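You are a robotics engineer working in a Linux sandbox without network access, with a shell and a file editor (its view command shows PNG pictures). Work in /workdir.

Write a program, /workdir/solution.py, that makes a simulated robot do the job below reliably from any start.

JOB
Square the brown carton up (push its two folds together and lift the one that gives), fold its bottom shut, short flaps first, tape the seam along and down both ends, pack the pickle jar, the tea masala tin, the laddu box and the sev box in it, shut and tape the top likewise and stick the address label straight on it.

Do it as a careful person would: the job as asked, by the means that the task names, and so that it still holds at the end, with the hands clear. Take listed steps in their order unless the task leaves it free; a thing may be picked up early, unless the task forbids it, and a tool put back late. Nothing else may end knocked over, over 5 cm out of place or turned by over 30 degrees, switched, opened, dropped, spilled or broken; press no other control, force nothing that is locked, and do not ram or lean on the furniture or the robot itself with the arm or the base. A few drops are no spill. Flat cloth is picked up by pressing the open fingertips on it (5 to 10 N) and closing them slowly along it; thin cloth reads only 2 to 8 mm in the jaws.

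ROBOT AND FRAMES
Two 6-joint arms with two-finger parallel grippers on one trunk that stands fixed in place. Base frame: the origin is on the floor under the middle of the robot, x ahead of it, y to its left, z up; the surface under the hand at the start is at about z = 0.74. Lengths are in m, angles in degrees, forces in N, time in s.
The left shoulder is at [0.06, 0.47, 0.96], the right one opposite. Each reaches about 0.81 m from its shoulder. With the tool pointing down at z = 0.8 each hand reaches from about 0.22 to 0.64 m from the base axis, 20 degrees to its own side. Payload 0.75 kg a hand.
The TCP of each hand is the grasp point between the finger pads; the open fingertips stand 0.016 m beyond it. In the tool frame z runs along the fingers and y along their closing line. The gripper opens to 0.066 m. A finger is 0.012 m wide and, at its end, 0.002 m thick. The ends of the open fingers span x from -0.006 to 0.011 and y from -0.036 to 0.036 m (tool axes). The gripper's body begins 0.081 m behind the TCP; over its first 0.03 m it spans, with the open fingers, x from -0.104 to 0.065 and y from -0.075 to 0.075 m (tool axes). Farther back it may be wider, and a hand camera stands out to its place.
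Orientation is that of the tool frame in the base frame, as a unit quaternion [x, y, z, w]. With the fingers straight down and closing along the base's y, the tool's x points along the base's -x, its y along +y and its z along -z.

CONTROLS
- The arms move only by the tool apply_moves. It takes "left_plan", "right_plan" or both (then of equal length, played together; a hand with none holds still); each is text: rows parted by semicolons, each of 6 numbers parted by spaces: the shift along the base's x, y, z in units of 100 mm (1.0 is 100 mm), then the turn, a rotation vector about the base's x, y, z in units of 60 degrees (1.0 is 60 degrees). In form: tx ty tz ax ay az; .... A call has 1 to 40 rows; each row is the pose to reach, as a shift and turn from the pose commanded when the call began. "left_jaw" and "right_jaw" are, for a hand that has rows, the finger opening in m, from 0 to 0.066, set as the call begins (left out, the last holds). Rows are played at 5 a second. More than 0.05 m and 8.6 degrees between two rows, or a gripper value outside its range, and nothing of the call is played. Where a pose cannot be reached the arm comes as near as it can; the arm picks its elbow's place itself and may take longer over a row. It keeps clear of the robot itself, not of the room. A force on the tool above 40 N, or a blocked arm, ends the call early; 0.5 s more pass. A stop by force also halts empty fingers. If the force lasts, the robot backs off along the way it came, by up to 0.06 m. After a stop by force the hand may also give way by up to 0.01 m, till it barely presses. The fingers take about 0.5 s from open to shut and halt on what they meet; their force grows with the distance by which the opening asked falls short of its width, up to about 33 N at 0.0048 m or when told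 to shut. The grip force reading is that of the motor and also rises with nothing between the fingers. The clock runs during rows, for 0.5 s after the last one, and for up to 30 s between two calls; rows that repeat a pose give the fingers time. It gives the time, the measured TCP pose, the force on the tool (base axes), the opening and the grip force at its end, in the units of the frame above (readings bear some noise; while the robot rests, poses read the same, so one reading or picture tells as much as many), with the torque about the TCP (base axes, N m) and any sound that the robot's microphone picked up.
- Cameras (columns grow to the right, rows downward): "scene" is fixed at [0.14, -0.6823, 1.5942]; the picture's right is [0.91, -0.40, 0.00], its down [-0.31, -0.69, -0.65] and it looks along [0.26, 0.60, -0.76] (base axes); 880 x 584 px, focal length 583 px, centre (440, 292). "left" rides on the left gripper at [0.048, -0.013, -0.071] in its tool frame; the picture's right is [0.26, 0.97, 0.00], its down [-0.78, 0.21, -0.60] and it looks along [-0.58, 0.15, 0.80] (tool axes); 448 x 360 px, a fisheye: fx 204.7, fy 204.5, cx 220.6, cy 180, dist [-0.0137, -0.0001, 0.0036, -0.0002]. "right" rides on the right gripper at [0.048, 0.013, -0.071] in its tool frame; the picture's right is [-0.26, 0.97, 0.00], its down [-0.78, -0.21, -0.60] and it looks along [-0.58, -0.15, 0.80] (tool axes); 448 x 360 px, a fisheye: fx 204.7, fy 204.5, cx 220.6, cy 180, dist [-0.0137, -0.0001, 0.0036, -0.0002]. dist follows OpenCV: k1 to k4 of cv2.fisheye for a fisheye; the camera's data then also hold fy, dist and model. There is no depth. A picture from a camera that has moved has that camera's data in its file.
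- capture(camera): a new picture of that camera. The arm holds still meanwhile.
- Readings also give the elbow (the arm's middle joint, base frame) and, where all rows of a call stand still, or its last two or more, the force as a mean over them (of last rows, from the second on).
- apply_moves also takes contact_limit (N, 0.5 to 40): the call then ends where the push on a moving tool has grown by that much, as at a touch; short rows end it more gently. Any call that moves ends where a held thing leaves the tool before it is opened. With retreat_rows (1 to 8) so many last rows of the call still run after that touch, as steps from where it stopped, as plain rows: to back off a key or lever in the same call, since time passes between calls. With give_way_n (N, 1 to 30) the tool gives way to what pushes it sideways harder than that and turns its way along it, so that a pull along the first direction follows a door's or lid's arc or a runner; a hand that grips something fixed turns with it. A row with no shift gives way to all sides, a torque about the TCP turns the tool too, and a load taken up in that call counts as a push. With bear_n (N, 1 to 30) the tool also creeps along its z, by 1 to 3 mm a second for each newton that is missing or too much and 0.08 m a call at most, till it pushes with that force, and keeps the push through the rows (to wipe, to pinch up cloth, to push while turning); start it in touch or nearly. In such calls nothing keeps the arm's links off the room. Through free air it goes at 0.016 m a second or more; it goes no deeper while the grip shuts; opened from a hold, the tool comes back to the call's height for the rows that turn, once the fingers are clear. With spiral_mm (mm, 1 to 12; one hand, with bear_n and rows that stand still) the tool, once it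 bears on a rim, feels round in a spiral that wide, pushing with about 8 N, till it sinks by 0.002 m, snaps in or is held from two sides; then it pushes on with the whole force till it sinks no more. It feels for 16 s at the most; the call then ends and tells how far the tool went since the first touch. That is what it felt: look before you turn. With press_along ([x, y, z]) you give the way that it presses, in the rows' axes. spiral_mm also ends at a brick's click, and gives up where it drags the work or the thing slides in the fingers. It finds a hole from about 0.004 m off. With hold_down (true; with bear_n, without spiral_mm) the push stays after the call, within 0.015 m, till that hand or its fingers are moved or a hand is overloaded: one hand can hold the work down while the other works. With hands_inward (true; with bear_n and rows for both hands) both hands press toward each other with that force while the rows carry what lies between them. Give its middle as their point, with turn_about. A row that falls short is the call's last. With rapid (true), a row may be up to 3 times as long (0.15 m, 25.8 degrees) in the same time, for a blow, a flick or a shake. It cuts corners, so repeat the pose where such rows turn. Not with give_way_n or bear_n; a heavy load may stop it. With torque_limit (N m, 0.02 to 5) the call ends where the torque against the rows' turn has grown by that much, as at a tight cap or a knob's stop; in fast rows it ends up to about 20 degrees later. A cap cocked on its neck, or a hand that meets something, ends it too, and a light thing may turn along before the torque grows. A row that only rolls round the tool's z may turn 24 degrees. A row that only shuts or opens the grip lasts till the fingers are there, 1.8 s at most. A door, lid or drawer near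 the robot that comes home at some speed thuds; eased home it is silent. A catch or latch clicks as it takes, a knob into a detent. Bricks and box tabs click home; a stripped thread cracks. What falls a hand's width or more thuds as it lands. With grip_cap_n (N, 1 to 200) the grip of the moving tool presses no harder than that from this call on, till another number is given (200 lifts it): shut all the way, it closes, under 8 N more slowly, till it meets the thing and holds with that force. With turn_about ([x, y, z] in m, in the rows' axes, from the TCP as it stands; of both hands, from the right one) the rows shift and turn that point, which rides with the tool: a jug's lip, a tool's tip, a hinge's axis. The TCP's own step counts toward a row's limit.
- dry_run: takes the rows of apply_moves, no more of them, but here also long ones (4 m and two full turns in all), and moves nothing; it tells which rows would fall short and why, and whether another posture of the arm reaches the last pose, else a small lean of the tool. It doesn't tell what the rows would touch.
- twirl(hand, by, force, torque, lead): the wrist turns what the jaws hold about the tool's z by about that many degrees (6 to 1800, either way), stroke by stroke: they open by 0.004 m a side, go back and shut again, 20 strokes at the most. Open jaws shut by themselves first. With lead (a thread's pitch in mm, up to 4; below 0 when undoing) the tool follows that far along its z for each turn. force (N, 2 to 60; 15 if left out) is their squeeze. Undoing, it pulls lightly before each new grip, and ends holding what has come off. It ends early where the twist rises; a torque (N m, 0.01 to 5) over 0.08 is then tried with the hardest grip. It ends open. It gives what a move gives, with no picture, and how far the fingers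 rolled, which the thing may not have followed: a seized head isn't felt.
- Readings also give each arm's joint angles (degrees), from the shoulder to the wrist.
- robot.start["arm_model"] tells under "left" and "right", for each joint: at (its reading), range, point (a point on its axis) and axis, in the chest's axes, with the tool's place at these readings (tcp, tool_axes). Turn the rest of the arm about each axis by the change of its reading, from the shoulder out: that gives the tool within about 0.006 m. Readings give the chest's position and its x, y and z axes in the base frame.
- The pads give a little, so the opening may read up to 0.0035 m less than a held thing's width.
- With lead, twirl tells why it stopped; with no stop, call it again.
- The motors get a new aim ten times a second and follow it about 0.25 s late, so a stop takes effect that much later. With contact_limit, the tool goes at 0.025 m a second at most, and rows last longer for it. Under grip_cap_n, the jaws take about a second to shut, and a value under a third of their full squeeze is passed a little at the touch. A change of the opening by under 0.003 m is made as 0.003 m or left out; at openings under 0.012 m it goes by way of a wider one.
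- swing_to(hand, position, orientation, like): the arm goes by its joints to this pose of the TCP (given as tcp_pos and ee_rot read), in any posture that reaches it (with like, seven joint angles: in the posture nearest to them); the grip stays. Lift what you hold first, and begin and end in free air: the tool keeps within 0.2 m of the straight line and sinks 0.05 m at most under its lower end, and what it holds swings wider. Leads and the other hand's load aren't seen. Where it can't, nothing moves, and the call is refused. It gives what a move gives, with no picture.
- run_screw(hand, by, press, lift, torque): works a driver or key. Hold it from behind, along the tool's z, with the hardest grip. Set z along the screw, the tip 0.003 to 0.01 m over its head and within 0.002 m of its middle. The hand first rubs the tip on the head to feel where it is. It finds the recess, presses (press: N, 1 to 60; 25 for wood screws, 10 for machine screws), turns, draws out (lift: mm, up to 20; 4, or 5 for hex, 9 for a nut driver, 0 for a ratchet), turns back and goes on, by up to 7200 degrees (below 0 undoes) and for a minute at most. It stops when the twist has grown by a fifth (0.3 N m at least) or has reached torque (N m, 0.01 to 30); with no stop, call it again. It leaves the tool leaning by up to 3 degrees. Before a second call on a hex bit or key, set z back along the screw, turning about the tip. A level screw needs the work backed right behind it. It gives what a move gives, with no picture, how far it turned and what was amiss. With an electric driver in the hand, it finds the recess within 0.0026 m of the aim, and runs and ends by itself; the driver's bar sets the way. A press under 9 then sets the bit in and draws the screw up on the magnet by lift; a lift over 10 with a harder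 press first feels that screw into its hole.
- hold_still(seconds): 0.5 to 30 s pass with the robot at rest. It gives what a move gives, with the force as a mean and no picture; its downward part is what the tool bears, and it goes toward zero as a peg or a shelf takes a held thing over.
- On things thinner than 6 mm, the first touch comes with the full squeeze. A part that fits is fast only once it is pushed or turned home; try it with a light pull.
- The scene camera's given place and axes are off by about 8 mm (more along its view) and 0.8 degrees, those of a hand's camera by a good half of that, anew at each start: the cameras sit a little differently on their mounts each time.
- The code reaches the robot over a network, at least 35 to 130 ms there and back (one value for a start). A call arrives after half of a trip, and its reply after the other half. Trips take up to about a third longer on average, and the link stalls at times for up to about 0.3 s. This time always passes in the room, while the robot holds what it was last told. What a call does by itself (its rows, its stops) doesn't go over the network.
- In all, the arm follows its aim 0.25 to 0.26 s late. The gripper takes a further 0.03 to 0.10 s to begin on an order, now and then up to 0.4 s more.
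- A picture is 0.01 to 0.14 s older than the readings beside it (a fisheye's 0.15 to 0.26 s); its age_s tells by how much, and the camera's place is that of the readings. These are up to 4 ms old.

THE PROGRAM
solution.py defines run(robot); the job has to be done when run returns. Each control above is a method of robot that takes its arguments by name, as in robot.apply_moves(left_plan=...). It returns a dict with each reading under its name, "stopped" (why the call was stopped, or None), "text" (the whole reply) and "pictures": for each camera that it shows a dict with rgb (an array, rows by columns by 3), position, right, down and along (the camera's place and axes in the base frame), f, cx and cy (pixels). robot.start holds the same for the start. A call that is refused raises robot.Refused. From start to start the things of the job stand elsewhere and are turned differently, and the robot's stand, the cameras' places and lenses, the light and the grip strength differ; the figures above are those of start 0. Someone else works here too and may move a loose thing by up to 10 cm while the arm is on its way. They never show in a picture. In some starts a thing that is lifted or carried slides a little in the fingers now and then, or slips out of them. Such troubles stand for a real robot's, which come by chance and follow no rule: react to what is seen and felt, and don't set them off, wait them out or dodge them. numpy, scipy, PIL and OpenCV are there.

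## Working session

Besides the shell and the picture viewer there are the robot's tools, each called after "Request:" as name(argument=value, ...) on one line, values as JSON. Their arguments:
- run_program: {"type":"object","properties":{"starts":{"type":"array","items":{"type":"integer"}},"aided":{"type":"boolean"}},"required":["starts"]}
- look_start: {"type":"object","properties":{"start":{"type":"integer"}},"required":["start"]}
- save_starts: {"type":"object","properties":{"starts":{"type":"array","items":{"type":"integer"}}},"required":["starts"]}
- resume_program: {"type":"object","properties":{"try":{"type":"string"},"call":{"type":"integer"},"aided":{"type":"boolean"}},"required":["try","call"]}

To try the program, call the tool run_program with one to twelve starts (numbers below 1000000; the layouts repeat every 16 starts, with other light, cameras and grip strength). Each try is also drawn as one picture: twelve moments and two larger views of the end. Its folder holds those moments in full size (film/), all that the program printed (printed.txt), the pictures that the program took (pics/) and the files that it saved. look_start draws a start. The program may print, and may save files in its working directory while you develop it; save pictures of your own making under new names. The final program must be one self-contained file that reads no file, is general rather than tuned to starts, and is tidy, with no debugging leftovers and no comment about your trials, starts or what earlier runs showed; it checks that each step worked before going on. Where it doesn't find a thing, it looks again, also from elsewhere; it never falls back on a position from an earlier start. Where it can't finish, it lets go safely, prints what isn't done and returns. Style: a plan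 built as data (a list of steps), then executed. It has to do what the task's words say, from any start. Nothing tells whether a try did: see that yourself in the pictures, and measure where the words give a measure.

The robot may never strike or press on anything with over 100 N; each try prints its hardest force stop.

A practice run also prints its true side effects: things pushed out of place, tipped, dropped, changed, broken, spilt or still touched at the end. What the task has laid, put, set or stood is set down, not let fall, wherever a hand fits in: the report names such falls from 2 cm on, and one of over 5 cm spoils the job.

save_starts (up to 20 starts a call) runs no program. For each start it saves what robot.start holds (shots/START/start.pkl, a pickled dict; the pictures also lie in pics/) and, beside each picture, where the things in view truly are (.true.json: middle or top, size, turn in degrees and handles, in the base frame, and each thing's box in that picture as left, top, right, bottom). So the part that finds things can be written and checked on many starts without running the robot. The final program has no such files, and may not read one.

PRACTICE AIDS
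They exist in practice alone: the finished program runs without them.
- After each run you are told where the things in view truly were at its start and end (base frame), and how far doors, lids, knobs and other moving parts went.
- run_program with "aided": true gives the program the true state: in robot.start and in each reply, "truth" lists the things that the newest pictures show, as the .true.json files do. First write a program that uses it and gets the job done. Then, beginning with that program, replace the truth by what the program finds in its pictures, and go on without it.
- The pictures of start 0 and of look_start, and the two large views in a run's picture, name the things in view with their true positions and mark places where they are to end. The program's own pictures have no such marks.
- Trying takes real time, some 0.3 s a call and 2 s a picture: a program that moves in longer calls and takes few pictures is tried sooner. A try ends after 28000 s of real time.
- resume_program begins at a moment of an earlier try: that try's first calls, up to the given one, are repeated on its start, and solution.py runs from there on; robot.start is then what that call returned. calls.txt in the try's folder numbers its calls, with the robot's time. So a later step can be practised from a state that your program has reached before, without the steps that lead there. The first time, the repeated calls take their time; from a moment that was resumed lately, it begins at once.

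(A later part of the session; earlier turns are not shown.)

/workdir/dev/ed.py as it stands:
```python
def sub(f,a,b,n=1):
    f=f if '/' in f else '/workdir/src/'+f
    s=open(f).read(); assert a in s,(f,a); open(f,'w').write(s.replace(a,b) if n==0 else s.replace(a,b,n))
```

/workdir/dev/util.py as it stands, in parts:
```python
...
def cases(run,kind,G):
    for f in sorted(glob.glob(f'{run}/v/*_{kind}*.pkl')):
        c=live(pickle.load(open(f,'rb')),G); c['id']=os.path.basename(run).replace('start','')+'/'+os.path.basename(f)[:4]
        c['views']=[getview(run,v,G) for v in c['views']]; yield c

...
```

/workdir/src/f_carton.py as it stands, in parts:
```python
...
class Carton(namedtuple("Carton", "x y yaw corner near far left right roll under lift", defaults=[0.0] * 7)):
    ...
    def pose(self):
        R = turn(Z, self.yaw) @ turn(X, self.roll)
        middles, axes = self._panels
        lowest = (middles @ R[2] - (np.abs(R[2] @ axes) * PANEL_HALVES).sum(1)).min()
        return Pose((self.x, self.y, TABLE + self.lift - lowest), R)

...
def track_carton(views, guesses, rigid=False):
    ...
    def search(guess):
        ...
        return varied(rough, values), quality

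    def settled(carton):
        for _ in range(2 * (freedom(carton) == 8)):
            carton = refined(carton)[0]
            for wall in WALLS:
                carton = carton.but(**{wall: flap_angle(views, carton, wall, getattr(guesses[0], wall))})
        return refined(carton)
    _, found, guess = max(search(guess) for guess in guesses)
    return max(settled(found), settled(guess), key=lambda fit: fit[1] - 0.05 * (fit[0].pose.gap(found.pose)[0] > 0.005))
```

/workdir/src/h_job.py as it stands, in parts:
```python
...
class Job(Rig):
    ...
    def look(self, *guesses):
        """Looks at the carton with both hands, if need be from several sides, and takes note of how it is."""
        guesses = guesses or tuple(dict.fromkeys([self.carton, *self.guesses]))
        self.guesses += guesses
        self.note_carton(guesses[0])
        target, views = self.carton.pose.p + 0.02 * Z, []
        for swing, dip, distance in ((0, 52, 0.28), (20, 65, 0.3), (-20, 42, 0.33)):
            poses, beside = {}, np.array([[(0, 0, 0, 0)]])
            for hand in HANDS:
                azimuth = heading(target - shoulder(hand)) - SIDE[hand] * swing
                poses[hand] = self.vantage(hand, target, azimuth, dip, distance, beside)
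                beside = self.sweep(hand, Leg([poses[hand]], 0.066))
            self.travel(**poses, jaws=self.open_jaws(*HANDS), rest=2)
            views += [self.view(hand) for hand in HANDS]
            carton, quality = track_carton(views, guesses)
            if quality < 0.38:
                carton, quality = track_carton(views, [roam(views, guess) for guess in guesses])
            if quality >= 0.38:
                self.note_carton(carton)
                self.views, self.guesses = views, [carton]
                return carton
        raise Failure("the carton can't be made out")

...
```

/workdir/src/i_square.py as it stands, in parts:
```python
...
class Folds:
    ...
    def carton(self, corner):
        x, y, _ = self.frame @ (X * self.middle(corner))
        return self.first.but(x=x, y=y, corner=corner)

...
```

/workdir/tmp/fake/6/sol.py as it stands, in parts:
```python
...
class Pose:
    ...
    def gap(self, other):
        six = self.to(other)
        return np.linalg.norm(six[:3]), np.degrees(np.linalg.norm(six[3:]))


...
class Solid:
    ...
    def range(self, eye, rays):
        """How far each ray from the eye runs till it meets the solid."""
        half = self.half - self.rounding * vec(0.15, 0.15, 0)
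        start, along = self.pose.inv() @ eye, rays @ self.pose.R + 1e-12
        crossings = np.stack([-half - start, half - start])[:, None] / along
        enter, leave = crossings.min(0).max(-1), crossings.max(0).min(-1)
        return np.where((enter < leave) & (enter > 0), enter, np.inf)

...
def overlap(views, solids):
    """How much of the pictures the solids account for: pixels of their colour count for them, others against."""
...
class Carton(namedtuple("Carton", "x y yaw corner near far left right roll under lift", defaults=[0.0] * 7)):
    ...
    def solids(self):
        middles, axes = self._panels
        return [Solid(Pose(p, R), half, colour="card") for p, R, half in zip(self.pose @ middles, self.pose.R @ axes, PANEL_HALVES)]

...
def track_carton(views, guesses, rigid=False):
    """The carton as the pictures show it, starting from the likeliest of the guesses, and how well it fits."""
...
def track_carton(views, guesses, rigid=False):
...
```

View /workdir/tmp/a.png

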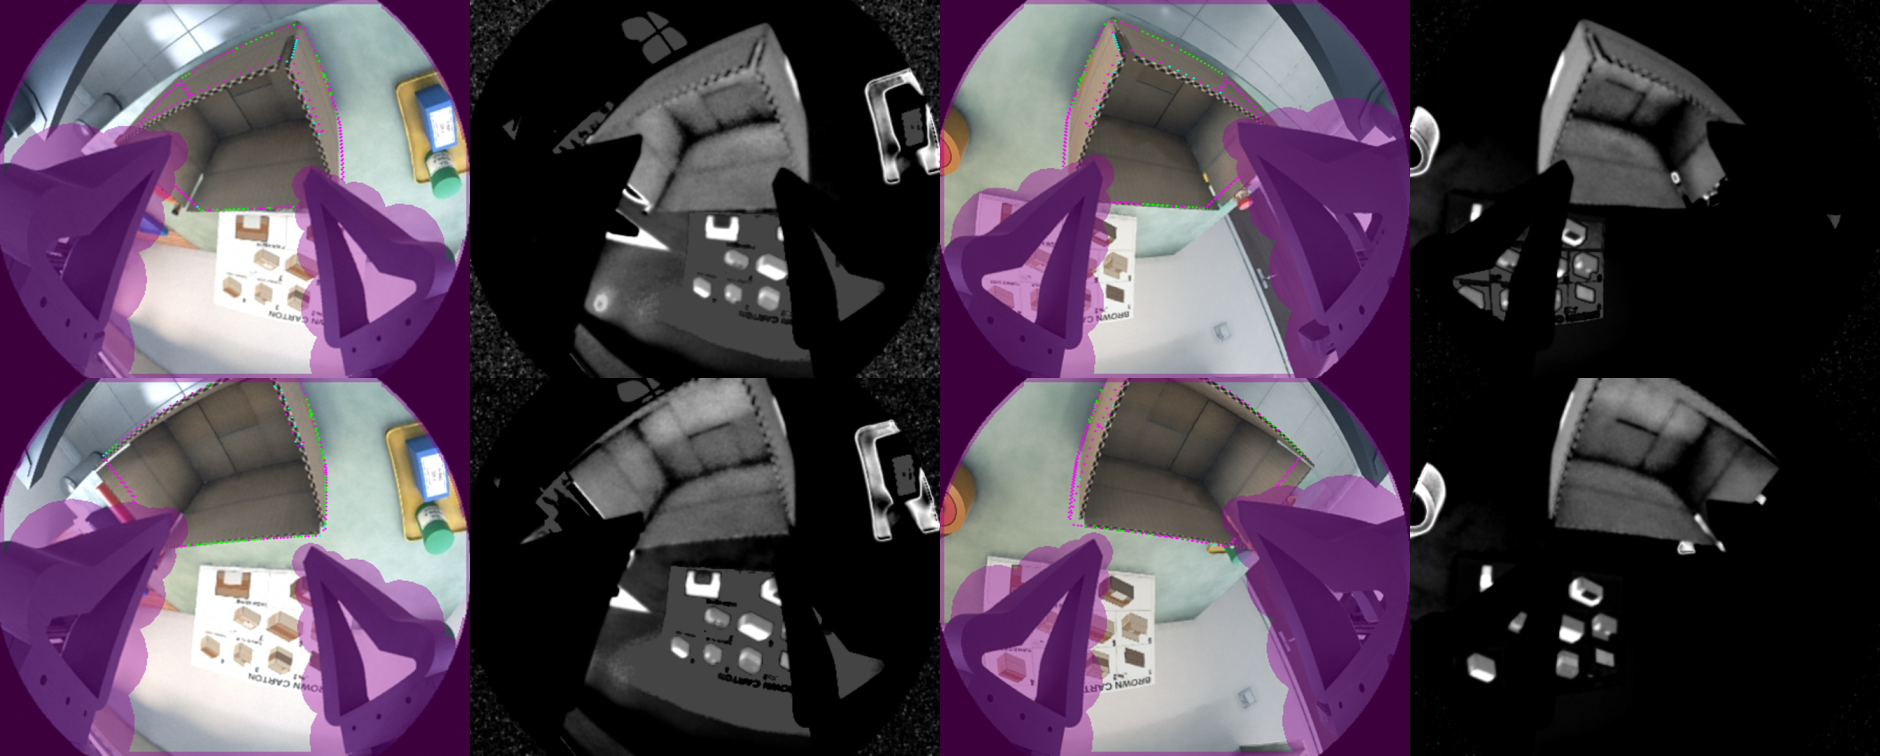

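```bash
cd /workdir; cat src/d_sight.py src/g_things.py
```

```text
# ---------------------------------------------------------------- finding shapes in pictures

def colour_maps(rgb):
    """For each colour that things are known by, how well each pixel shows it, from 0 to 1."""
    smooth = cv2.GaussianBlur(rgb.astype(np.float32), (0, 0), 0.7)
    r, g, b = np.moveaxis(np.log(smooth + 8), 2, 0)
    glare = ramp(smooth[..., 0], 240, 254)
    table = ramp(2 * g - r - b, 0.03, 0.07) * ramp(2 * g - r - b, 0.3, 0.22) * ramp(r - b, 0.25, 0.18)
    plain = table * ramp(smooth[..., 1], 70, 130) * ramp(smooth[..., 1], 240, 220)
    cast = ((r - b) * plain).sum() / (plain.sum() + 500) * ramp(smooth[..., 2], 252, 225)
    r, b = r - cast / 2, b + cast / 2
    rg, gb = r - g, g - b
    warmth = np.maximum(ramp(1.5 * rg + gb + 0.12 * glare, 0.02, 0.56) * ramp(gb, -0.02, 0.08), 0.8 * glare * ramp(r - b, 0.04, 0.16))
    blown = ramp(smooth.min(2), 222, 232)
    return {"card": np.maximum(warmth * ramp(gb, 0.62, 0.4) * ramp(rg, 0.75, 0.5), 0.27 * blown),
            "table": ramp(rg, 0.04, 0.0) * ramp(2 * gb - rg, -0.02, 0.08),
            "red": ramp(rg - 0.8 * np.abs(gb), 0.15, 0.7),
            "orange": ramp(gb, 0.2, 0.75) * ramp(rg + 0.15 * glare, 0.05, 0.25),
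            "green": ramp(-rg, 0.12, 0.55) * ramp(gb, -0.05, 0.1),
            "pink": ramp(rg - gb + 0.15 * glare, 0.03, 0.35) * ramp(gb, 0.08, -0.02) * ramp(rg, 0.9, 0.6) * ramp(smooth[..., 0] - smooth[..., 1], 5, 20),
            "blue": ramp(b - r, 0.2, 0.8) * ramp(gb, 0.0, -0.15),
            "white": ramp(smooth.min(2), 120, 225) * ramp(gb - rg, 0.09, 0.03),
            "slate": ramp(b - r, 0.03, 0.17) * ramp(gb - rg, 0.08, 0.03) * ramp(smooth[..., 0], 200, 140),
            "light": np.log(smooth.sum(2) + 40)}


def filled(mask):
    """The mask with each of its patches filled out to its hull, so that print on a thing counts as part of it."""
    patches = cv2.morphologyEx(mask.astype(np.uint8), cv2.MORPH_CLOSE, np.ones((5, 5), np.uint8))
    for patch in cv2.findContours(patches, cv2.RETR_EXTERNAL, cv2.CHAIN_APPROX_SIMPLE)[0]:
        cv2.fillConvexPoly(patches, cv2.convexHull(patch), 1)
    return patches


def sample(image, pixels):
    return ndimage.map_coordinates(image, [pixels[..., 1], pixels[..., 0]], order=1, mode="nearest")


def placed(marks, pose):
    """Marks (rows of a point, the tangent there and the inward direction) taken into a frame."""
    return np.stack([pose @ marks[:, 0], marks[:, 1] @ pose.R.T, marks[:, 2] @ pose.R.T], 1)


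def trace(view, image, marks, reach, kind="fall"):
    """Looks across each mark for a fall of the image toward the outer side, a step either way or a thin valley.

    Returns the pixel found, the normal there and the strength of the find: 0 if there is none, -1 if it is hidden."""
    at = view.project(marks[:, 0])
    tangent = view.project(marks[:, 0] + 0.001 * marks[:, 1]) - at
    tangent /= np.linalg.norm(tangent, axis=1, keepdims=True) + 1e-9
    normal = tangent[:, ::-1] * vec(1, -1)
    inward = view.project(marks[:, 0] + 0.001 * marks[:, 2]) - at
    normal *= np.where((normal * inward).sum(1) > 0, -1.0, 1.0)[:, None]
    steps = np.arange(-reach - 4, reach + 4.01, 0.5)
    across = at[:, None] + steps[None, :, None] * normal[:, None]
    profile = np.mean([sample(image, across + k * tangent[:, None]) for k in (-2, -1, 0, 1, 2)], axis=0)
    if kind == "valley":
        response = ndimage.gaussian_filter1d(profile, 3.0, order=2, axis=1) * 30
    else:
        response = -ndimage.gaussian_filter1d(profile, 2.0, order=1, axis=1) * 6
        response = np.abs(response) if kind == "step" else response
    weighted = response * (np.abs(steps) <= reach) * (1 - 0.4 * (steps / reach) ** 2)
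    best = np.clip(weighted.argmax(1), 1, len(steps) - 2)
    low, mid, high = (response[np.arange(len(best)), best + k] for k in (-1, 0, 1))
    offset = steps[best] + 0.5 * np.clip(0.5 * (low - high) / np.minimum(low - 2 * mid + high, -1e-9), -1, 1)
    found = at + offset[:, None] * normal
    strength = np.where((mid >= low) & (mid >= high) & view.shows(found), np.maximum(mid, 0), 0.0)
    return found, normal, np.where(view.shows(at), strength, -1.0)


def overlap(views, solids):
    """How much of the pictures the solids account for: pixels of their colour count for them, others against."""
    solids = [solid for solid in solids if solid.colour]
    corners = [solid.corners() for solid in solids]
    colours = list(dict.fromkeys(solid.colour for solid in solids))
    total = 0.0
    for view in views:
        pixels = np.clip(8 * view.project(np.concatenate(corners)) - 4, -3e4, 3e4).astype(np.int32)
        painted = np.zeros(view.evidence(colours[0]).shape, np.uint8)
        for solid, points in zip(solids, np.split(pixels, np.cumsum([len(c) for c in corners]))):
            cv2.fillConvexPoly(painted, cv2.convexHull(points), 1 + colours.index(solid.colour), shift=4)
        total += sum(view.evidence(colour)[painted == 1 + i].sum() for i, colour in enumerate(colours))
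    return total


def climb(score, values, steps):
    """Betters the values one at a time, in ever smaller steps."""
    values, best = np.array(values, float), score(values)
    for size in (1.0, 0.5, 0.25, 0.12):
        for _ in range(8):
            before = best
            for move in np.r_[np.diag(steps), -np.diag(steps)] * size:
                trial = score(values + move)
                if trial > best:
                    values, best = values + move, trial
            if best == before:
                break
    return values, best


def edge_finds(view, solids, reach, only=None):
    """Where the picture shows the solids' edges: (solid's index, its marks, pixels, normals, weights) for each."""
    finds = []
    for index, solid in enumerate(solids):
        marks = solid.outline(view.pose.p, 0.008) if solid.colour and only in (None, index) else []
        if not len(marks):
            continue
        point, tangent, inward = np.moveaxis(placed(marks, solid.pose), 1, 0)
        outward = np.cross(tangent, point - view.pose.p)
        outward *= -np.sign((outward * inward).sum(1, keepdims=True)) / np.linalg.norm(outward, axis=1, keepdims=True)
        rays = point + 0.003 * outward - view.pose.p
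        depth = np.linalg.norm(rays, axis=1)
        rays /= depth[:, None]
        behind = np.array([each.range(view.pose.p, rays) - depth for each in solids])
        alike = behind[[each.colour == solid.colour for each in solids]].min(0)
        steepness = np.abs(rays @ solid.pose.R[:, solid.half.argmin()]) + 1e-6
        for chosen, image, kind, weight in (
                (np.isinf(alike) & (behind.min(0) > -0.01), view.colours[solid.colour], "fall", 1.0),
                (np.isfinite(alike) & (alike * steepness > 0.01), view.colours["light"], "step", 0.5)):
            if chosen.any():
                found, normal, strength = trace(view, image, placed(marks[chosen], solid.pose), reach, kind)
                unknown = (strength < 0) | (sample(view.murk, found) > 0.5) & (solid.colour == "card")
                weights = np.where(unknown, np.nan, weight * ramp(strength, 0.03, 0.12))
                finds.append((index, marks[chosen, 0], found, normal, weights))
    return finds


def fit_edges(views, build, values, spread):
    """Adjusts the values from which solids are built till their edges lie on those in the pictures.

    Returns them, with the share of the edges in sight that were found in place."""
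    first, values = np.array(values, float), np.array(values, float)
    for reach in (7, 4, 3.5):
        finds = [edge_finds(view, build(values), reach) for view in views]
        if not all(finds):
            return values, 0.0
        found, normal, weights = ([np.concatenate([f[k] for f in each]) for each in finds] for k in (2, 3, 4))
        weights = np.concatenate(weights)

        def gaps(trial):
            solids = build(trial)
            return np.concatenate([
                ((view.project(np.concatenate([solids[f[0]].pose @ f[1] for f in each])) - pixels) * normals).sum(1)
                for view, each, pixels, normals in zip(views, finds, found, normal)])
        values = least_squares(lambda trial: np.r_[gaps(trial) * np.nan_to_num(weights), (trial - first) / spread],
                               values, loss="cauchy", f_scale=reach / 3, x_scale=spread, max_nfev=8).x
    in_place = (np.abs(gaps(values)) < 3.0) & (weights > 0.2)
    return values, in_place.sum() / max(np.isfinite(weights).sum(), 12)


# ---------------------------------------------------------------- the other things

JAR, TIN, LADDU, SEV = GOODS = ("pickle jar", "tea masala tin", "laddu box", "sev box")
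GUN, LABEL = "tape gun", "address label"
TRAY = TABLE + 0.004
LABEL_SIZE = vec(0.114, 0.076, 0.0006)

# The hand that looks after a thing, the height of its frame at rest, the turns it may have and its parts from the bottom up.
Thing = namedtuple("Thing", "hand level yaws parts")
THINGS = {
    JAR: Thing("left", TRAY + 0.036, [0], [drum((0, 0, 0), 0.026, 0.072), drum((0, 0, 0.029), 0.0225, 0.014, "red")]),
    TIN: Thing("left", TRAY + 0.035, [0], [drum((0, 0, 0), 0.028, 0.07), drum((0, 0, 0.03), 0.028, 0.01, "green")]),
    LADDU: Thing("left", TRAY + 0.02, [0, 60, 120], [block((0, 0, 0), (0.05, 0.085, 0.04), "pink")]),
    SEV: Thing("left", TRAY + 0.0225, [0, 60, 120], [block((0, 0, 0), (0.045, 0.08, 0.045), "blue")]),
    GUN: Thing("right", TABLE + 0.029, [-30, -10, 10, 30], [
        block((-0.02, 0.008, 0), (0.066, 0.042, 0.052)), block((-0.11, 0.04, -0.027), (0.16, 0.06, 0.004)),
        Solid(Pose((-0.235, 0.034, -0.001), turn(Y, 90)), (0.014, 0.011, 0.065), 0.006, "red"),
        drum((-0.11, 0.0605, 0), 0.052, 0.048, "orange"), drum((-0.11, 0.0605, 0.0235), 0.0365, 0.002, "red")]),
    LABEL: Thing("right", TABLE + 0.075, [-30, -10, 10, 30], [
        block((-0.03, 0, -0.004), (0.008, 0.1, 0.006)), block((0.0275, 0, -0.038), (0.107, 0.117, 0.074), "slate"),
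        block((0, 0, 0), LABEL_SIZE, "white")]),
}
ZONES = {"left": (vec(0.46, 0.33), (0.2, 0.26)), "right": (vec(0.44, -0.38), (0.24, 0.26))}


def parts_at(name, pose):
    return [part.placed(pose) for part in THINGS[name].parts]


def focus(name):
    """The middle of the parts by which a thing is known, in its own frame."""
    return np.mean([part.pose.p for part in THINGS[name].parts if part.colour], axis=0)


def find_thing(views, name, near=None, reach=0.12):
    """Where a thing rests, within reach of a pose or anywhere on its side of the table, and how well it fits there."""
    thing = THINGS[name]
    middle, half = (near @ focus(name), (reach, reach)) if near else ZONES[thing.hand]

    def pose(x, y, yaw, z=thing.level):
        return flat_pose(x, y, yaw, z) @ Pose(focus(name) * (-1, -1, 0))

    def score(values):
        return overlap(views, parts_at(name, pose(*values))) if (np.abs(values[:2] - middle[:2]) < np.add(half, 0.06)).all() else -np.inf
    grid = product(*(middle[i] + np.arange(-half[i], half[i] + 0.001, 0.02) for i in (0, 1)),
                   thing.yaws if reach else [heading(near.R[:, 0])])
    rough = max((climb(score, start, (0.015, 0.015, 15)) for start in sorted(grid, key=score)[-4:]), key=lambda c: c[1])[0]
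    values, quality = fit_edges(views, lambda values: parts_at(name, pose(*values)), (*rough, thing.level), vec(0.01, 0.01, 10, 0.003))
    return pose(*values[:3], np.clip(values[3], thing.level - 0.007, thing.level + 0.005)), quality


def find_held(view, name, expected, pivot, spread):
    """The pose of a thing in the hand, given how far it may have shifted in its own axes and turned about a point of it."""
    def pose(values):
        return expected @ Pose(pivot).nudged(values) @ Pose(-pivot)
    rough = climb(lambda values: overlap([view], parts_at(name, pose(values))) - 3 * np.sum((values / spread) ** 2),
                  np.zeros(6), spread)[0]
    values, quality = fit_edges([view], lambda values: parts_at(name, pose(values)), rough, spread)
    return pose(values), quality


def find_table_edge(views):
    """A point of the table's front edge and the direction from it across the table."""
    edge = []
    for view in views:
        table, points = from_above(view, view.colours["table"] * (1 - view.hidden), TABLE, (0.29, 0.0), (0.13, 0.4), 0.004)
        seen = from_above(view, 1.0 - view.hidden, TABLE, (0.29, 0.0), (0.13, 0.4), 0.004)[0] > 0.99
        for column, shown, line in zip(table.T > 0.5, seen.T, points.swapaxes(0, 1)):
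            first = int(np.argmax(np.convolve(column, np.ones(5), "valid") == 5))
            if first > 3 and shown[first - 4:first].all():
                edge.append(line[first])
    if len(edge) < 20:
        return None
    edge = np.array(edge)
    lines = [Pose(point, turn(Z, yaw)) for point in edge[::4] for yaw in np.arange(-20, 20.1, 2)]
    return max(lines, key=lambda line: (np.abs((edge - line.p) @ line.R[:, 0]) < 0.005).sum())


def find_table_top(views):
    """The outline of as much of the table's right side as the pictures show."""
    layers = [from_above(view, view.colours["table"] * (1 - view.hidden), TABLE, (0.55, -0.45), (0.37, 0.35), 0.005) for view in views]
    patches = ndimage.label(ndimage.binary_opening(np.max([layer for layer, _ in layers], 0) > 0.3, iterations=2))[0]
    largest = patches == 1 + np.bincount(patches.ravel(), minlength=2)[1:].argmax()
    return cv2.convexHull(layers[0][1][largest][:, :2].astype(np.float32))
```

```bash
cd /workdir/dev; cat > /tmp/t.py <<'EOF'
from off import *
def fmt(c): return '(%4.0f %4.0f %6.1f th%5.1f n%3.0f f%3.0f l%3.0f r%3.0f R%.0f)' % (c.x * 1000, c.y * 1000, *c[2:9]) if c else ''
import glob
for d in sorted(glob.glob('/workdir/runs/088_*'))+sorted(glob.glob('/workdir/runs/085_*')):
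  for c in cases(d,'track',G):
    gs=list(c['guesses'])
    if len({round(g.roll) for g in gs})<2: continue
    out=[]
    for g in gs:
        K,q=track_carton(c['views'],[g],False)
        out.append('R%4.0f q%.2f o%5.0f d%3.0f'%(K.roll,q,overlap(c['views'],K.solids()),1000*np.hypot(K.x-g.x,K.y-g.y)))
    print(c['id'],'true R%.0f'%c['truth'].roll,' | '.join(out),flush=True)
EOF
PYTHONPATH=/workdir/dev:$PYTHONPATH timeout 550 python3 /tmp/t.py; cat ../src/z_plan.py
```

```text
088_64/0108 true R0 R   0 q0.60 o 1091 d  8 | R  90 q0.07 o  666 d 84
088_64/0213 true R90 R  90 q0.73 o10548 d  9 | R   0 q0.61 o10523 d 77
088_64/0225 true R0 R   0 q0.75 o 1919 d  7 | R  90 q0.42 o 1949 d 21
088_67/0083 true R0 R   0 q0.63 o 5173 d 11 | R  90 q0.34 o 2964 d 46
088_67/0181 true R90 R  90 q0.79 o10791 d  4 | R   0 q0.55 o10720 d 52
088_67/0193 true R0 R   0 q0.75 o 6423 d  4 | R  90 q0.35 o 6202 d 53
088_68/0112 true R0 R   0 q0.52 o 3500 d 17 | R  90 q0.29 o 2518 d  8
088_68/0231 true R90 R  90 q0.71 o10828 d 10 | R   0 q0.49 o10807 d 60
088_68/0243 true R0 R   0 q0.74 o 4443 d 10 | R  90 q0.41 o 4395 d 20
088_71/0131 true R0 R   0 q0.67 o 6750 d  9 | R  90 q0.29 o 4823 d 13
088_71/0229 true R90 R  90 q0.64 o10662 d  6 | R   0 q0.49 o10554 d 56
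088_71/0241 true R0 R   0 q0.69 o 8010 d  5 | R  90 q0.37 o 7766 d 18
088_73/0100 true R0 R   0 q0.66 o 3251 d  9 | R  90 q0.31 o 1829 d  9
088_73/0198 true R90 R  90 q0.76 o10558 d  6 | R   0 q0.60 o10571 d 67
088_73/0210 true R0 R   0 q0.74 o 4468 d  4 | R  90 q0.43 o 4410 d 19
088_75/0100 true R0 R   0 q0.66 o 6073 d  7 | R  90 q0.35 o 3994 d 70
088_75/0216 true R90 R  90 q0.71 o10816 d  5 | R   0 q0.41 o10846 d 63
088_75/0228 true R0 R   0 q0.79 o 6618 d  2 | R  90 q0.41 o 6461 d 30
088_76/0131 true R0 R   0 q0.67 o 3551 d  8 | R  90 q0.29 o 2119 d 26
088_76/0250 true R90 R  90 q0.73 o10763 d 10 | R   0 q0.58 o10694 d 70
088_76/0273 true R0 R   0 q0.74 o 3373 d  7 | R  90 q0.37 o 3300 d 19
088_78/0096 true R0 R   0 q0.63 o 5158 d 13 | R  90 q0.27 o 3533 d  9
088_78/0222 true R90 R  90 q0.64 o10460 d  9 | R   0 q0.46 o10369 d 75
088_78/0234 true R0 R   0 q0.73 o 3462 d  8 | R  90 q0.45 o 3405 d 21
088_82/0097 true R0 R   0 q0.65 o 2652 d  7 | R  90 q0.13 o  956 d149
088_82/0216 true R90 R  90 q0.77 o11107 d  4 | R   0 q0.53 o11068 d 72
088_82/0228 true R0 R   0 q0.72 o 2977 d  6 | R  90 q0.32 o 2901 d 16
088_85/0094 true R0 R   0 q0.61 o 3900 d  8 | R  90 q0.28 o 2336 d  6
088_85/0211 true R90 R  90 q0.74 o 3743 d  7 | R   0 q0.45 o 3588 d 65
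088_85/0223 true R0 R   0 q0.71 o 4799 d  6 | R  90 q0.36 o 4760 d  8
088_86/0082 true R0 R   0 q0.66 o 4166 d 11 | R  90 q0.25 o 2526 d 82
088_86/0180 true R90 R  90 q0.71 o10407 d  8 | R   0 q0.53 o10292 d 80
088_86/0192 true R0 R   0 q0.70 o 4621 d  7 | R  90 q0.40 o 4479 d 19
085_33/0103 true R0 R   0 q0.65 o 5223 d  6 | R  90 q0.32 o 3380 d 17
085_33/0220 true R90 R  90 q0.76 o10496 d  6 | R   0 q0.51 o10397 d 61
085_33/0232 true R0 R   0 q0.77 o 6428 d  3 | R  90 q0.37 o 6285 d 23
085_38/0090 true R0 R   0 q0.65 o 3776 d  4 | R  90 q0.31 o 2286 d 66
085_38/0210 true R90 R  90 q0.69 o10219 d  4 | R   0 q0.53 o10065 d 79
085_38/0222 true R0 R   0 q0.74 o 4561 d  6 | R  90 q0.46 o 4459 d 18
085_40/0104 true R0 R   0 q0.65 o 5587 d  9 | R  90 q0.28 o 3259 d 14
085_40/0223 true R90 R  90 q0.75 o10978 d  5 | R   0 q0.51 o10872 d 65
085_40/0235 true R0 R   0 q0.74 o 6573 d  5 | R  90 q0.44 o 6380 d 17
085_43/0100 true R0 R   0 q0.62 o 2825 d 13 | R  90 q0.29 o 1676 d 59
085_43/0198 true R90 R  90 q0.68 o11088 d  5 | R   0 q0.46 o11076 d 62
085_43/0210 true R0 R   0 q0.68 o 4471 d  8 | R  90 q0.47 o 4420 d 11
085_44/0100 true R0 R   0 q0.77 o 5424 d  6 | R  90 q0.29 o 3607 d 34
085_44/0220 true R90 R  90 q0.77 o10474 d  5 | R   0 q0.53 o10343 d 66
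085_44/0232 true R0 R   0 q0.78 o 5756 d  6 | R  90 q0.38 o 5609 d 18
085_45/0112 true R0 R   0 q0.73 o 4434 d  9 | R  90 q0.35 o 2840 d 14
085_45/0210 true R90 R  90 q0.74 o11077 d  4 | R   0 q0.59 o11029 d 68
085_45/0222 true R0 R   0 q0.75 o 6420 d  8 | R  90 q0.44 o 6293 d 14
085_47/0095 true R0 R   0 q0.62 o 3467 d  7 | R  90 q0.26 o 1984 d 11
085_47/0193 true R90 R  90 q0.74 o11547 d  4 | R   0 q0.55 o11507 d 66
085_47/0205 true R0 R   0 q0.68 o 4539 d  5 | R  90 q0.41 o 4470 d 15
085_49/0098 true R0 R   0 q0.68 o 2935 d  9 | R  90 q0.31 o 1580 d 10
085_49/0255 true R90 R  90 q0.77 o11184 d  6 | R   0 q0.16 o 9433 d 62
085_49/0267 true R0 R   0 q0.75 o 4432 d  6 | R  90 q0.41 o 4264 d 18
085_52/0111 true R0 R   0 q0.59 o 5807 d  7 | R  90 q0.26 o 3794 d 16
085_52/0230 true R90 R  90 q0.69 o11268 d  9 | R   0 q0.53 o11345 d 64
085_52/0256 true R90 R  90 q0.66 o 6698 d118 | R   0 q0.35 o 6562 d 30
085_52/0268 true R0 R   0 q0.71 o 7022 d  7 | R  90 q0.35 o 6870 d126
085_61/0112 true R0 R   0 q0.63 o 2566 d 10 | R  90 q0.25 o 1210 d  6
085_61/0210 true R90 R  90 q0.71 o10940 d  6 | R   0 q0.53 o10929 d 69
085_61/0222 true R0 R   0 q0.77 o 4732 d  8 | R  90 q0.47 o 4717 d 17


# ---------------------------------------------------------------- the plan

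def close_end(end):
    return [(f"clear the place for taping the {end}", clear_station),
            (f"bring the carton to the tape gun for its {end}", bring_to_tape),
            (f"fold the {end}'s short flaps", fold_short_flaps),
            (f"fold the {end}'s long flaps", fold_long_flaps),
            (f"tape the {end}", tape_seam)]


PLAN = [("find the flat carton", calibrate),
        ("find the other things", survey),
        ("square the carton up", square_up),
        ("stand it bottom up", stand_up),
        *close_end("bottom"),
        ("tip the carton over", tip_over),
        ("stand it on its bottom", stand_up),
        ("spread the short flaps", spread_flaps, "left", "right"),
        ("spread the long flaps", spread_flaps, "far", "near"),
        *[(f"pack the {name}", pack, name) for name in GOODS],
        ("see that all is packed", check_packing),
        ("raise the long flaps", raise_flaps, "far", "near"),
        ("raise the short flaps", raise_flaps, "left", "right"),
        *close_end("top"),
        ("put the tape gun back", return_gun),
        ("stick the label on", stick_label),
        ("press the label down", smooth_label),
        ("take the hands away", Job.park, *HANDS)]


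def withdraw(job):
    """Lets go of the carton, puts back what the hands hold and takes them clear of everything."""
    job.wait(1.5)
    for hand in HANDS:
        job.sync(hand)
    for hand, (name, _) in list(job.held.items()):
        if name != LABEL and job.width(hand) < 0.012:
            job.note_let_go(hand)
            job.note_thing(name, job.places[name])
    empty = [hand for hand in HANDS if hand not in job.held]
    pinching = [hand for hand in empty if 0.0012 < job.width(hand) < 0.008]
    if empty:
        job.move(jaws={hand: 0.03 if hand in pinching else job.width(hand) + 0.012 for hand in empty}, rest=3, grip_cap_n=200)
    if pinching:
        with suppress(Failure):
            job.move(**{hand: job.goal(hand).ahead(-0.04) for hand in pinching}, speed=0.06)
    job.back_off(*HANDS)
    if "left" in job.held:
        put_back(job)
    job.park("left")
    if job.holds(GUN):
        put_gun_back(job)
    job.park("right")


def carry_out(job, step, *arguments):
    """Does a step, starting afresh if it fails. Returns what stood in the way in the end, if anything."""
    for job.attempt in range(5):
        try:
            if job.attempt:
                withdraw(job)
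                if job.carton:
                    job.look()
            step(job, *arguments)
            return None
        except Exception as failure:
            LOG(*troubled(job, failure))
            trouble = failure
    return trouble


def give_up(job, trouble, index):
    for _ in range(3):
        with suppress(Exception):
            withdraw(job)
            break
    print(f"Stopped, as {trouble}. Not done:", "; ".join(words for words, *_ in PLAN[index:]))


def run(robot):
    job = Job(robot)
    for index, (_, *step) in enumerate(PLAN):
        trouble = carry_out(job, *step)
        if trouble:
            return give_up(job, trouble, index)
    print("The carton is packed, taped and labelled.")
```

```bash
cd /workdir; cat > /tmp/e.py <<'EOF'
import sys; sys.path.insert(0,'/workdir/dev')
from ed import sub
sub('f_carton.py','''    _, found, guess = max(search(guess) for guess in guesses)
    return max(settled(found), settled(guess), key=lambda fit: fit[1] - 0.05 * (fit[0].pose.gap(found.pose)[0] > 0.005))
''','''
    def best(roll):
        _, found, guess = max(search(guess) for guess in guesses if guess.roll == roll)
        return max(settled(found), settled(guess), key=lambda fit: fit[1] - 0.05 * (fit[0].pose.gap(found.pose)[0] > 0.005))
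    return max(map(best, {guess.roll for guess in guesses}), key=lambda fit: fit[1])
''')
sub('h_job.py','''                self.views, self.guesses = views, [carton]
''','''                self.views, self.guesses = views, [carton, *(guess for guess in self.guesses if guess.roll != carton.roll)]
''')
sub('z_plan.py','''    for job.attempt in range(5):
''','''    job.guesses = []
    for job.attempt in range(5):
''')
EOF
python3 /tmp/e.py; grep -n "guesses" src/*.py | grep -v f_carton; awk '/^== 17 /,0' runs/088_start85/log.txt | grep -v -E "vantage|choose hugging|choose carrying" | cut -c1-200 | head -150
```

```text
src/h_job.py:18:        self.guesses = []
src/h_job.py:84:    def look(self, *guesses):
src/h_job.py:86:        guesses = guesses or tuple(dict.fromkeys([self.carton, *self.guesses]))
src/h_job.py:87:        self.guesses += guesses
src/h_job.py:88:        self.note_carton(guesses[0])
src/h_job.py:98:            carton, quality = track_carton(views, guesses)
src/h_job.py:100:                carton, quality = track_carton(views, [roam(views, guess) for guess in guesses])
src/h_job.py:103:                self.views, self.guesses = views, [carton, *(guess for guess in self.guesses if guess.roll != carton.roll)]
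src/j_carry.py:63:    job.guesses.append(way[-1])
src/j_carry.py:176:    job.guesses += [end.flipped(), end.but(roll=0.0)]
src/z_plan.py:60:    job.guesses = []
== 17 see that all is packed [306] sim 676 real 1359
   mv 307 ('l', [3, 2, 1, 0, 1, 1], [3, -4, 0]) ('r', [0, 1, -5, 0, 1, 0], [-2, -3, 0])
  track [309] (378 -8 -90.4 th89.1 n-45 f-48 l12 r-45 R0) q0.69 2.5s true (376 -6 -90.8 th90.1 n-44 f-45 l-47 r-48 R0)
   mv 310 ('l', [-1, 0, -4, 0, 0, -1], [-4, 5, -1])
  find [311] pickle jar [408.  52.] -0.2 q0.81 0.1s err [-2. -2.] -22.2
  find [311] tea masala tin [342.  53.] 24.3 q0.91 0.1s err [ 0. -3.] -37.7
  find [311] laddu box [373. -84.] 89.4 q0.62 0.1s err [ 0. -7.] 0.4
  find [311] sev box [380. -20.] 89.2 q0.89 0.1s err [ 1. -4.] -1.8
== 18 raise the long flaps [311] sim 684 real 1375
  choose push_flaps 0.0146 [((0.0146), ((-0.3619726015523885), -5, 45, 90), ''), ((0.0194), ((179.6380273984476), 25, 0, 270), '')]
   mv 312 ('l', [0, 2, -6, 3, 1, 0], [-6, 4, 0]) ('r', [0, -3, -3, -1, 0, 1], [0, 0, 2])
  track [314] (381 -8 -91.2 th89.1 n-45 f-48 l12 r-45 R0) q0.59 0.3s true (376 -6 -90.8 th90.1 n-44 f-45 l-47 r-48 R0)
   mv 315 ('l', [3, -1, 9, -1, -1, 1], [7, -3, 0]) ('r', [-4, 2, 1, 0, 0, 0], [-5, -4, 0])
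   mv 317 ('l', [1, -2, 7, 0, 0, 0], [3, -3, -1]) ('r', [0, 2, 4, 1, 0, -1], [0, 0, -3])
   mv 318 ('l', [-1, 0, 3, 2, 1, -1], [2, -4, -1]) ('r', [-1, -1, -3, 0, 0, 0], [0, 0, 1])
  track [320] (376 -8 -89.7 th88.5 n-9 f-3 l15 r-45 R0) q0.59 2.8s true (374 -6 -90.5 th90.1 n-10 f-4 l-47 r-48 R0)
== 19 raise the short flaps [320] sim 703 real 1410
  choose push_flaps 0.0193 [((0.0196), ((88.81765653034981), 25, 15, 225), ''), ((0.0193), ((-91.18234346965019), 25, 0, 90), '')]
   mv 321 ('l', [1, 0, 1, 0, 0, 0], [3, -3, 0]) ('r', [-2, -1, 1, -1, 0, 0], [1, 0, 1])
  track [323] (376 -8 -89.8 th88.5 n-9 f-3 l15 r-45 R0) q0.50 0.3s true (374 -6 -90.5 th90.1 n-10 f-4 l-47 r-48 R0)
   mv 324 ('l', [-2, 0, -2, 0, 0, -1], [-4, 2, 0]) ('r', [4, 0, 2, 0, -1, 0], [-3, -4, 2])
   mv 326 ('l', [0, 1, 0, 0, 0, 0], [2, -3, 1]) ('r', [4, 1, 3, 0, -1, 0], [0, 0, -3])
   mv 327 ('l', [0, -1, -2, 1, 0, 0], [-2, 3, -1]) ('r', [-2, 0, -2, 0, 1, 0], [3, 3, 0])
  track [329] (377 11 -90.0 th88.9 n-9 f-3 l-6 r-12 R0) q0.56 2.9s true (376 21 -90.4 th90.1 n-10 f-4 l-47 r-34 R0)
== 20 clear the place for taping the top [329] sim 720 real 1441
  station [  0.36  -0.13 -35.  ] 0.0129 rough 0.0129 lift 0.0129
== 21 bring the carton to the tape gun for its top [329] sim 720 real 1444
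  station [  0.36  -0.13 -35.  ] 0.0129 rough 0.0129 lift 0.0129
   mv 330 ('l', [0, 1, -3, 1, 0, 0], [-1, 0, 0]) ('r', [2, 0, -2, -1, 0, 0], [-4, -3, -1])
  track [332] (363 10 -78.9 th88.9 n-9 f-3 l-6 r-12 R0) q0.18 0.3s true (376 21 -90.4 th90.1 n-10 f-4 l-47 r-34 R0)
   mv 333 ('l', [1, -2, 4, -1, -1, 0], [6, -5, 1]) ('r', [-3, 1, -2, 0, 0, 0], [3, 2, 1])
   mv 334 ('l', [-1, 1, 0, 0, 0, 0], [4, -4, 0]) ('r', [0, 0, 3, 1, 0, 0], [0, 0, 2])
   mv 335 ('l', [0, 0, 0, 0, 0, 0], [3, -2, -1]) ('r', [-1, 0, -2, 0, 0, 0], [1, 1, 2])
!! [335] attempt 0 Failure('a short flap was missed') [('bring_to_tape', 2119), ('carry', 1714)]
  (again)
   mv 337 ('l', [0, 0, 0, 0, 0, 0], [5, -4, 0]) ('r', [-1, 0, -1, 0, 0, 0], [2, 1, 2])
   mv 338 ('l', [3, -1, 2, 0, 0, 1], [-1, 1, -2]) ('r', [4, 0, 5, 0, -1, 0], [0, 1, -3])
   mv 339 ('l', [0, -1, 3, 0, 0, -1], [3, -1, 1])
   mv 340 ('r', [-1, 2, 4, 1, 0, 0], [2, 1, 1])
   mv 341 ('l', [-1, 0, -7, 0, 1, 0], [-1, 2, -1]) ('r', [0, 0, -5, -1, 0, 0], [-2, -2, 0])
  track [343] (376 29 -90.8 th89.3 n-9 f-3 l-6 r-33 R0) q0.61 3.1s true (375 40 -91.5 th90.1 n-10 f-4 l-47 r-45 R0)
  station [  0.36  -0.13 -35.  ] 0.0129 rough 0.0129 lift 0.0129
   mv 344 ('l', [2, 3, 1, 1, -1, 0], [6, -5, 0]) ('r', [-1, -2, -3, 0, 0, -1], [1, 0, 2])
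  track [346] (375 37 -90.3 th89.3 n-9 f-3 l-6 r-33 R0) q0.38 0.7s true (375 40 -91.5 th90.1 n-10 f-4 l-47 r-45 R0)
   mv 347 ('l', [-1, -2, 1, 0, 0, 0], [6, -3, 0]) ('r', [1, 2, 1, 0, 0, 0], [-3, -2, -1])
   mv 348 ('l', [0, 1, 0, 0, 0, 0], [4, -3, 0]) ('r', [-3, -1, -1, 0, 0, 0], [1, 1, 2])
   mv 349 ('l', [0, 0, 0, 0, 0, 0], [3, -3, -1]) ('r', [0, 3, 2, 1, 0, 0], [2, 2, 6])
!! [349] attempt 1 Failure('a short flap was missed') [('bring_to_tape', 2119), ('carry', 1714)]
  (again)
   mv 351 ('l', [0, 0, 0, 0, 0, 0], [5, -3, -1]) ('r', [0, 2, 1, 0, 0, 0], [0, 0, -1])
   mv 352 ('r', [3, -3, 2, -1, 0, 0], [0, 0, -2])
   mv 353 ('l', [2, 1, 1, 0, 0, 0], [0, 0, -2]) ('r', [1, 0, 0, 0, 0, 0], [-1, -1, -2])
   mv 354 ('l', [-2, -2, 3, 0, 0, 0], [2, 0, 1])
   mv 355 ('r', [-2, 1, 4, 1, 0, 1], [2, 0, 1])
   mv 356 ('l', [0, 0, -5, 0, 1, 0], [-3, 3, -1]) ('r', [0, 1, -7, 0, 1, 0], [-2, -4, -1])
  track [358] (376 39 -90.9 th88.1 n-9 f-3 l-3 r-33 R0) q0.60 2.3s true (375 40 -91.6 th90.1 n-10 f-4 l-47 r-36 R0)
  station [  0.36  -0.13 -35.  ] 0.0129 rough 0.0129 lift 0.0129
   mv 359 ('l', [1, 1, -1, 1, 0, 0], [-6, 3, 0]) ('r', [1, -2, 1, -1, 0, -1], [3, 3, 0])
  track [361] (375 37 -89.8 th88.1 n-9 f-3 l-3 r-33 R0) q0.46 0.3s true (375 40 -91.6 th90.1 n-10 f-4 l-47 r-36 R0)
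   mv 362 ('l', [-1, -1, 2, 0, 0, 0], [6, -3, 0]) ('r', [-2, 0, -2, 0, 0, 0], [0, 1, 1])
   mv 363 ('l', [0, 1, 0, 0, 0, 0], [6, -3, 0]) ('r', [-1, -1, 0, 0, 0, 0], [0, 0, 2])
   mv 364 ('l', [0, 0, 0, 0, 0, 0], [5, -3, -1]) ('r', [0, 0, -1, 0, 0, 0], [0, -1, 3])
!! [364] attempt 2 Failure('a short flap was missed') [('bring_to_tape', 2119), ('carry', 1714)]
  (again)
   mv 366 ('l', [0, 0, 0, 0, 0, 0], [4, -2, -1]) ('r', [0, 0, 0, 0, 0, 0], [-1, -1, 0])
   mv 367 ('r', [3, 1, 4, 0, 0, 0], [-1, -2, -2])
   mv 368 ('l', [3, 0, 1, 0, 0, 0], [-1, 0, -1]) ('r', [1, 0, 1, 0, 0, 0], [1, 1, -2])
   mv 369 ('l', [0, -2, 3, 0, 0, -1], [3, 0, 1])
   mv 370 ('r', [-2, 0, 3, 0, 0, 1], [4, 1, 1])
   mv 371 ('l', [-2, 1, -4, 0, 1, 0], [-2, 2, 0]) ('r', [1, 0, -5, 0, 0, 0], [-3, -3, 0])
  track [373] (377 40 -91.0 th88.2 n-9 f-3 l-6 r-33 R0) q0.61 2.2s true (375 40 -91.6 th90.1 n-10 f-4 l-47 r-34 R0)
  station [  0.36  -0.13 -35.  ] 0.0129 rough 0.0129 lift 0.0129
   mv 374 ('l', [2, 1, -1, 1, -1, 0], [6, -3, 0]) ('r', [-2, -2, -3, -1, 0, -1], [1, 0, 1])
  track [376] (375 37 -89.7 th88.2 n-9 f-3 l-6 r-33 R0) q0.48 0.6s true (375 40 -91.6 th90.1 n-10 f-4 l-47 r-34 R0)
   mv 377 ('l', [-1, -2, 1, 0, 0, 0], [6, -4, 0]) ('r', [2, 1, 2, 0, 0, 0], [0, -1, 0])
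   mv 378 ('l', [0, 1, 0, 0, 0, 0], [6, -4, 0]) ('r', [-3, -1, -2, 0, 0, 0], [0, 1, 2])
   mv 379 ('l', [0, 0, 0, 0, 0, 0], [4, -1, -2]) ('r', [0, 1, -1, 0, 0, 0], [2, -2, 6])
!! [379] attempt 3 Failure('a short flap was missed') [('bring_to_tape', 2119), ('carry', 1714)]
  (again)
   mv 381 ('l', [0, 0, 0, 0, 0, 0], [0, -1, -2]) ('r', [0, 0, 0, 0, 0, 0], [-1, -1, 0])
   mv 382 ('r', [4, 0, 4, 0, 0, 0], [-1, 0, -2])
   mv 383 ('l', [1, 0, 0, 0, 0, 0], [0, 0, -2]) ('r', [1, 1, 0, 0, 0, 0], [0, -1, -3])
   mv 384 ('l', [0, 0, 3, 0, 0, 0], [3, 0, 2])
   mv 385 ('r', [-2, 2, 4, 1, 0, 0], [3, 0, 0])
   mv 386 ('l', [-1, -3, -4, 0, 0, -1], [-1, 3, 0]) ('r', [0, -2, -7, 0, 0, 0], [-2, -4, -1])
  track [388] (377 38 -91.1 th90.1 n-9 f-3 l-3 r-33 R0) q0.67 2.2s true (375 40 -91.6 th90.1 n-10 f-4 l-47 r-34 R0)
  station [  0.36  -0.13 -35.  ] 0.0129 rough 0.0129 lift 0.0129
   mv 389 ('l', [2, 4, -3, 1, 0, 0], [-5, 4, -2]) ('r', [-1, -1, -1, -1, 0, 0], [0, 0, 2])
  track [391] (375 38 -90.6 th90.1 n-9 f-3 l-3 r-33 R0) q0.48 0.3s true (375 40 -91.6 th90.1 n-10 f-4 l-47 r-34 R0)
   mv 392 ('l', [-1, -2, 3, 0, 0, 0], [6, -4, 0]) ('r', [-1, 0, -1, 0, 0, 0], [0, 0, 2])
   mv 393 ('l', [0, 0, 0, 0, 0, 0], [4, -3, 0]) ('r', [0, -1, 0, 0, 0, 0], [1, 0, 2])
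   mv 394 ('l', [-1, 0, -1, 0, 0, 0], [6, -4, 0]) ('r', [0, 0, -1, 0, 0, 0], [1, -3, 8])
!! [394] attempt 4 Failure('a short flap was missed') [('bring_to_tape', 2119), ('carry', 1714)]
  (again)
STOPPED at 21 bring the carton to the tape gun for its top
   mv 396 ('l', [0, 0, 0, 0, 0, 0], [4, -4, -1]) ('r', [0, 0, 0, 0, 0, 0], [-1, -1, 0])
   mv 397 ('r', [3, 1, 5, 0, -1, 0], [-1, 1, -3])
   mv 398 ('l', [2, 0, 0, 0, 0, 0], [-1, 0, -2]) ('r', [0, 1, 0, 0, 0, 0], [-1, 0, -1])
   mv 399 ('l', [1, -2, 6, 0, 0, 0], [2, 0, 2])
   mv 400 ('r', [-1, -1, 4, 1, 0, 1], [3, 0, 0])
```

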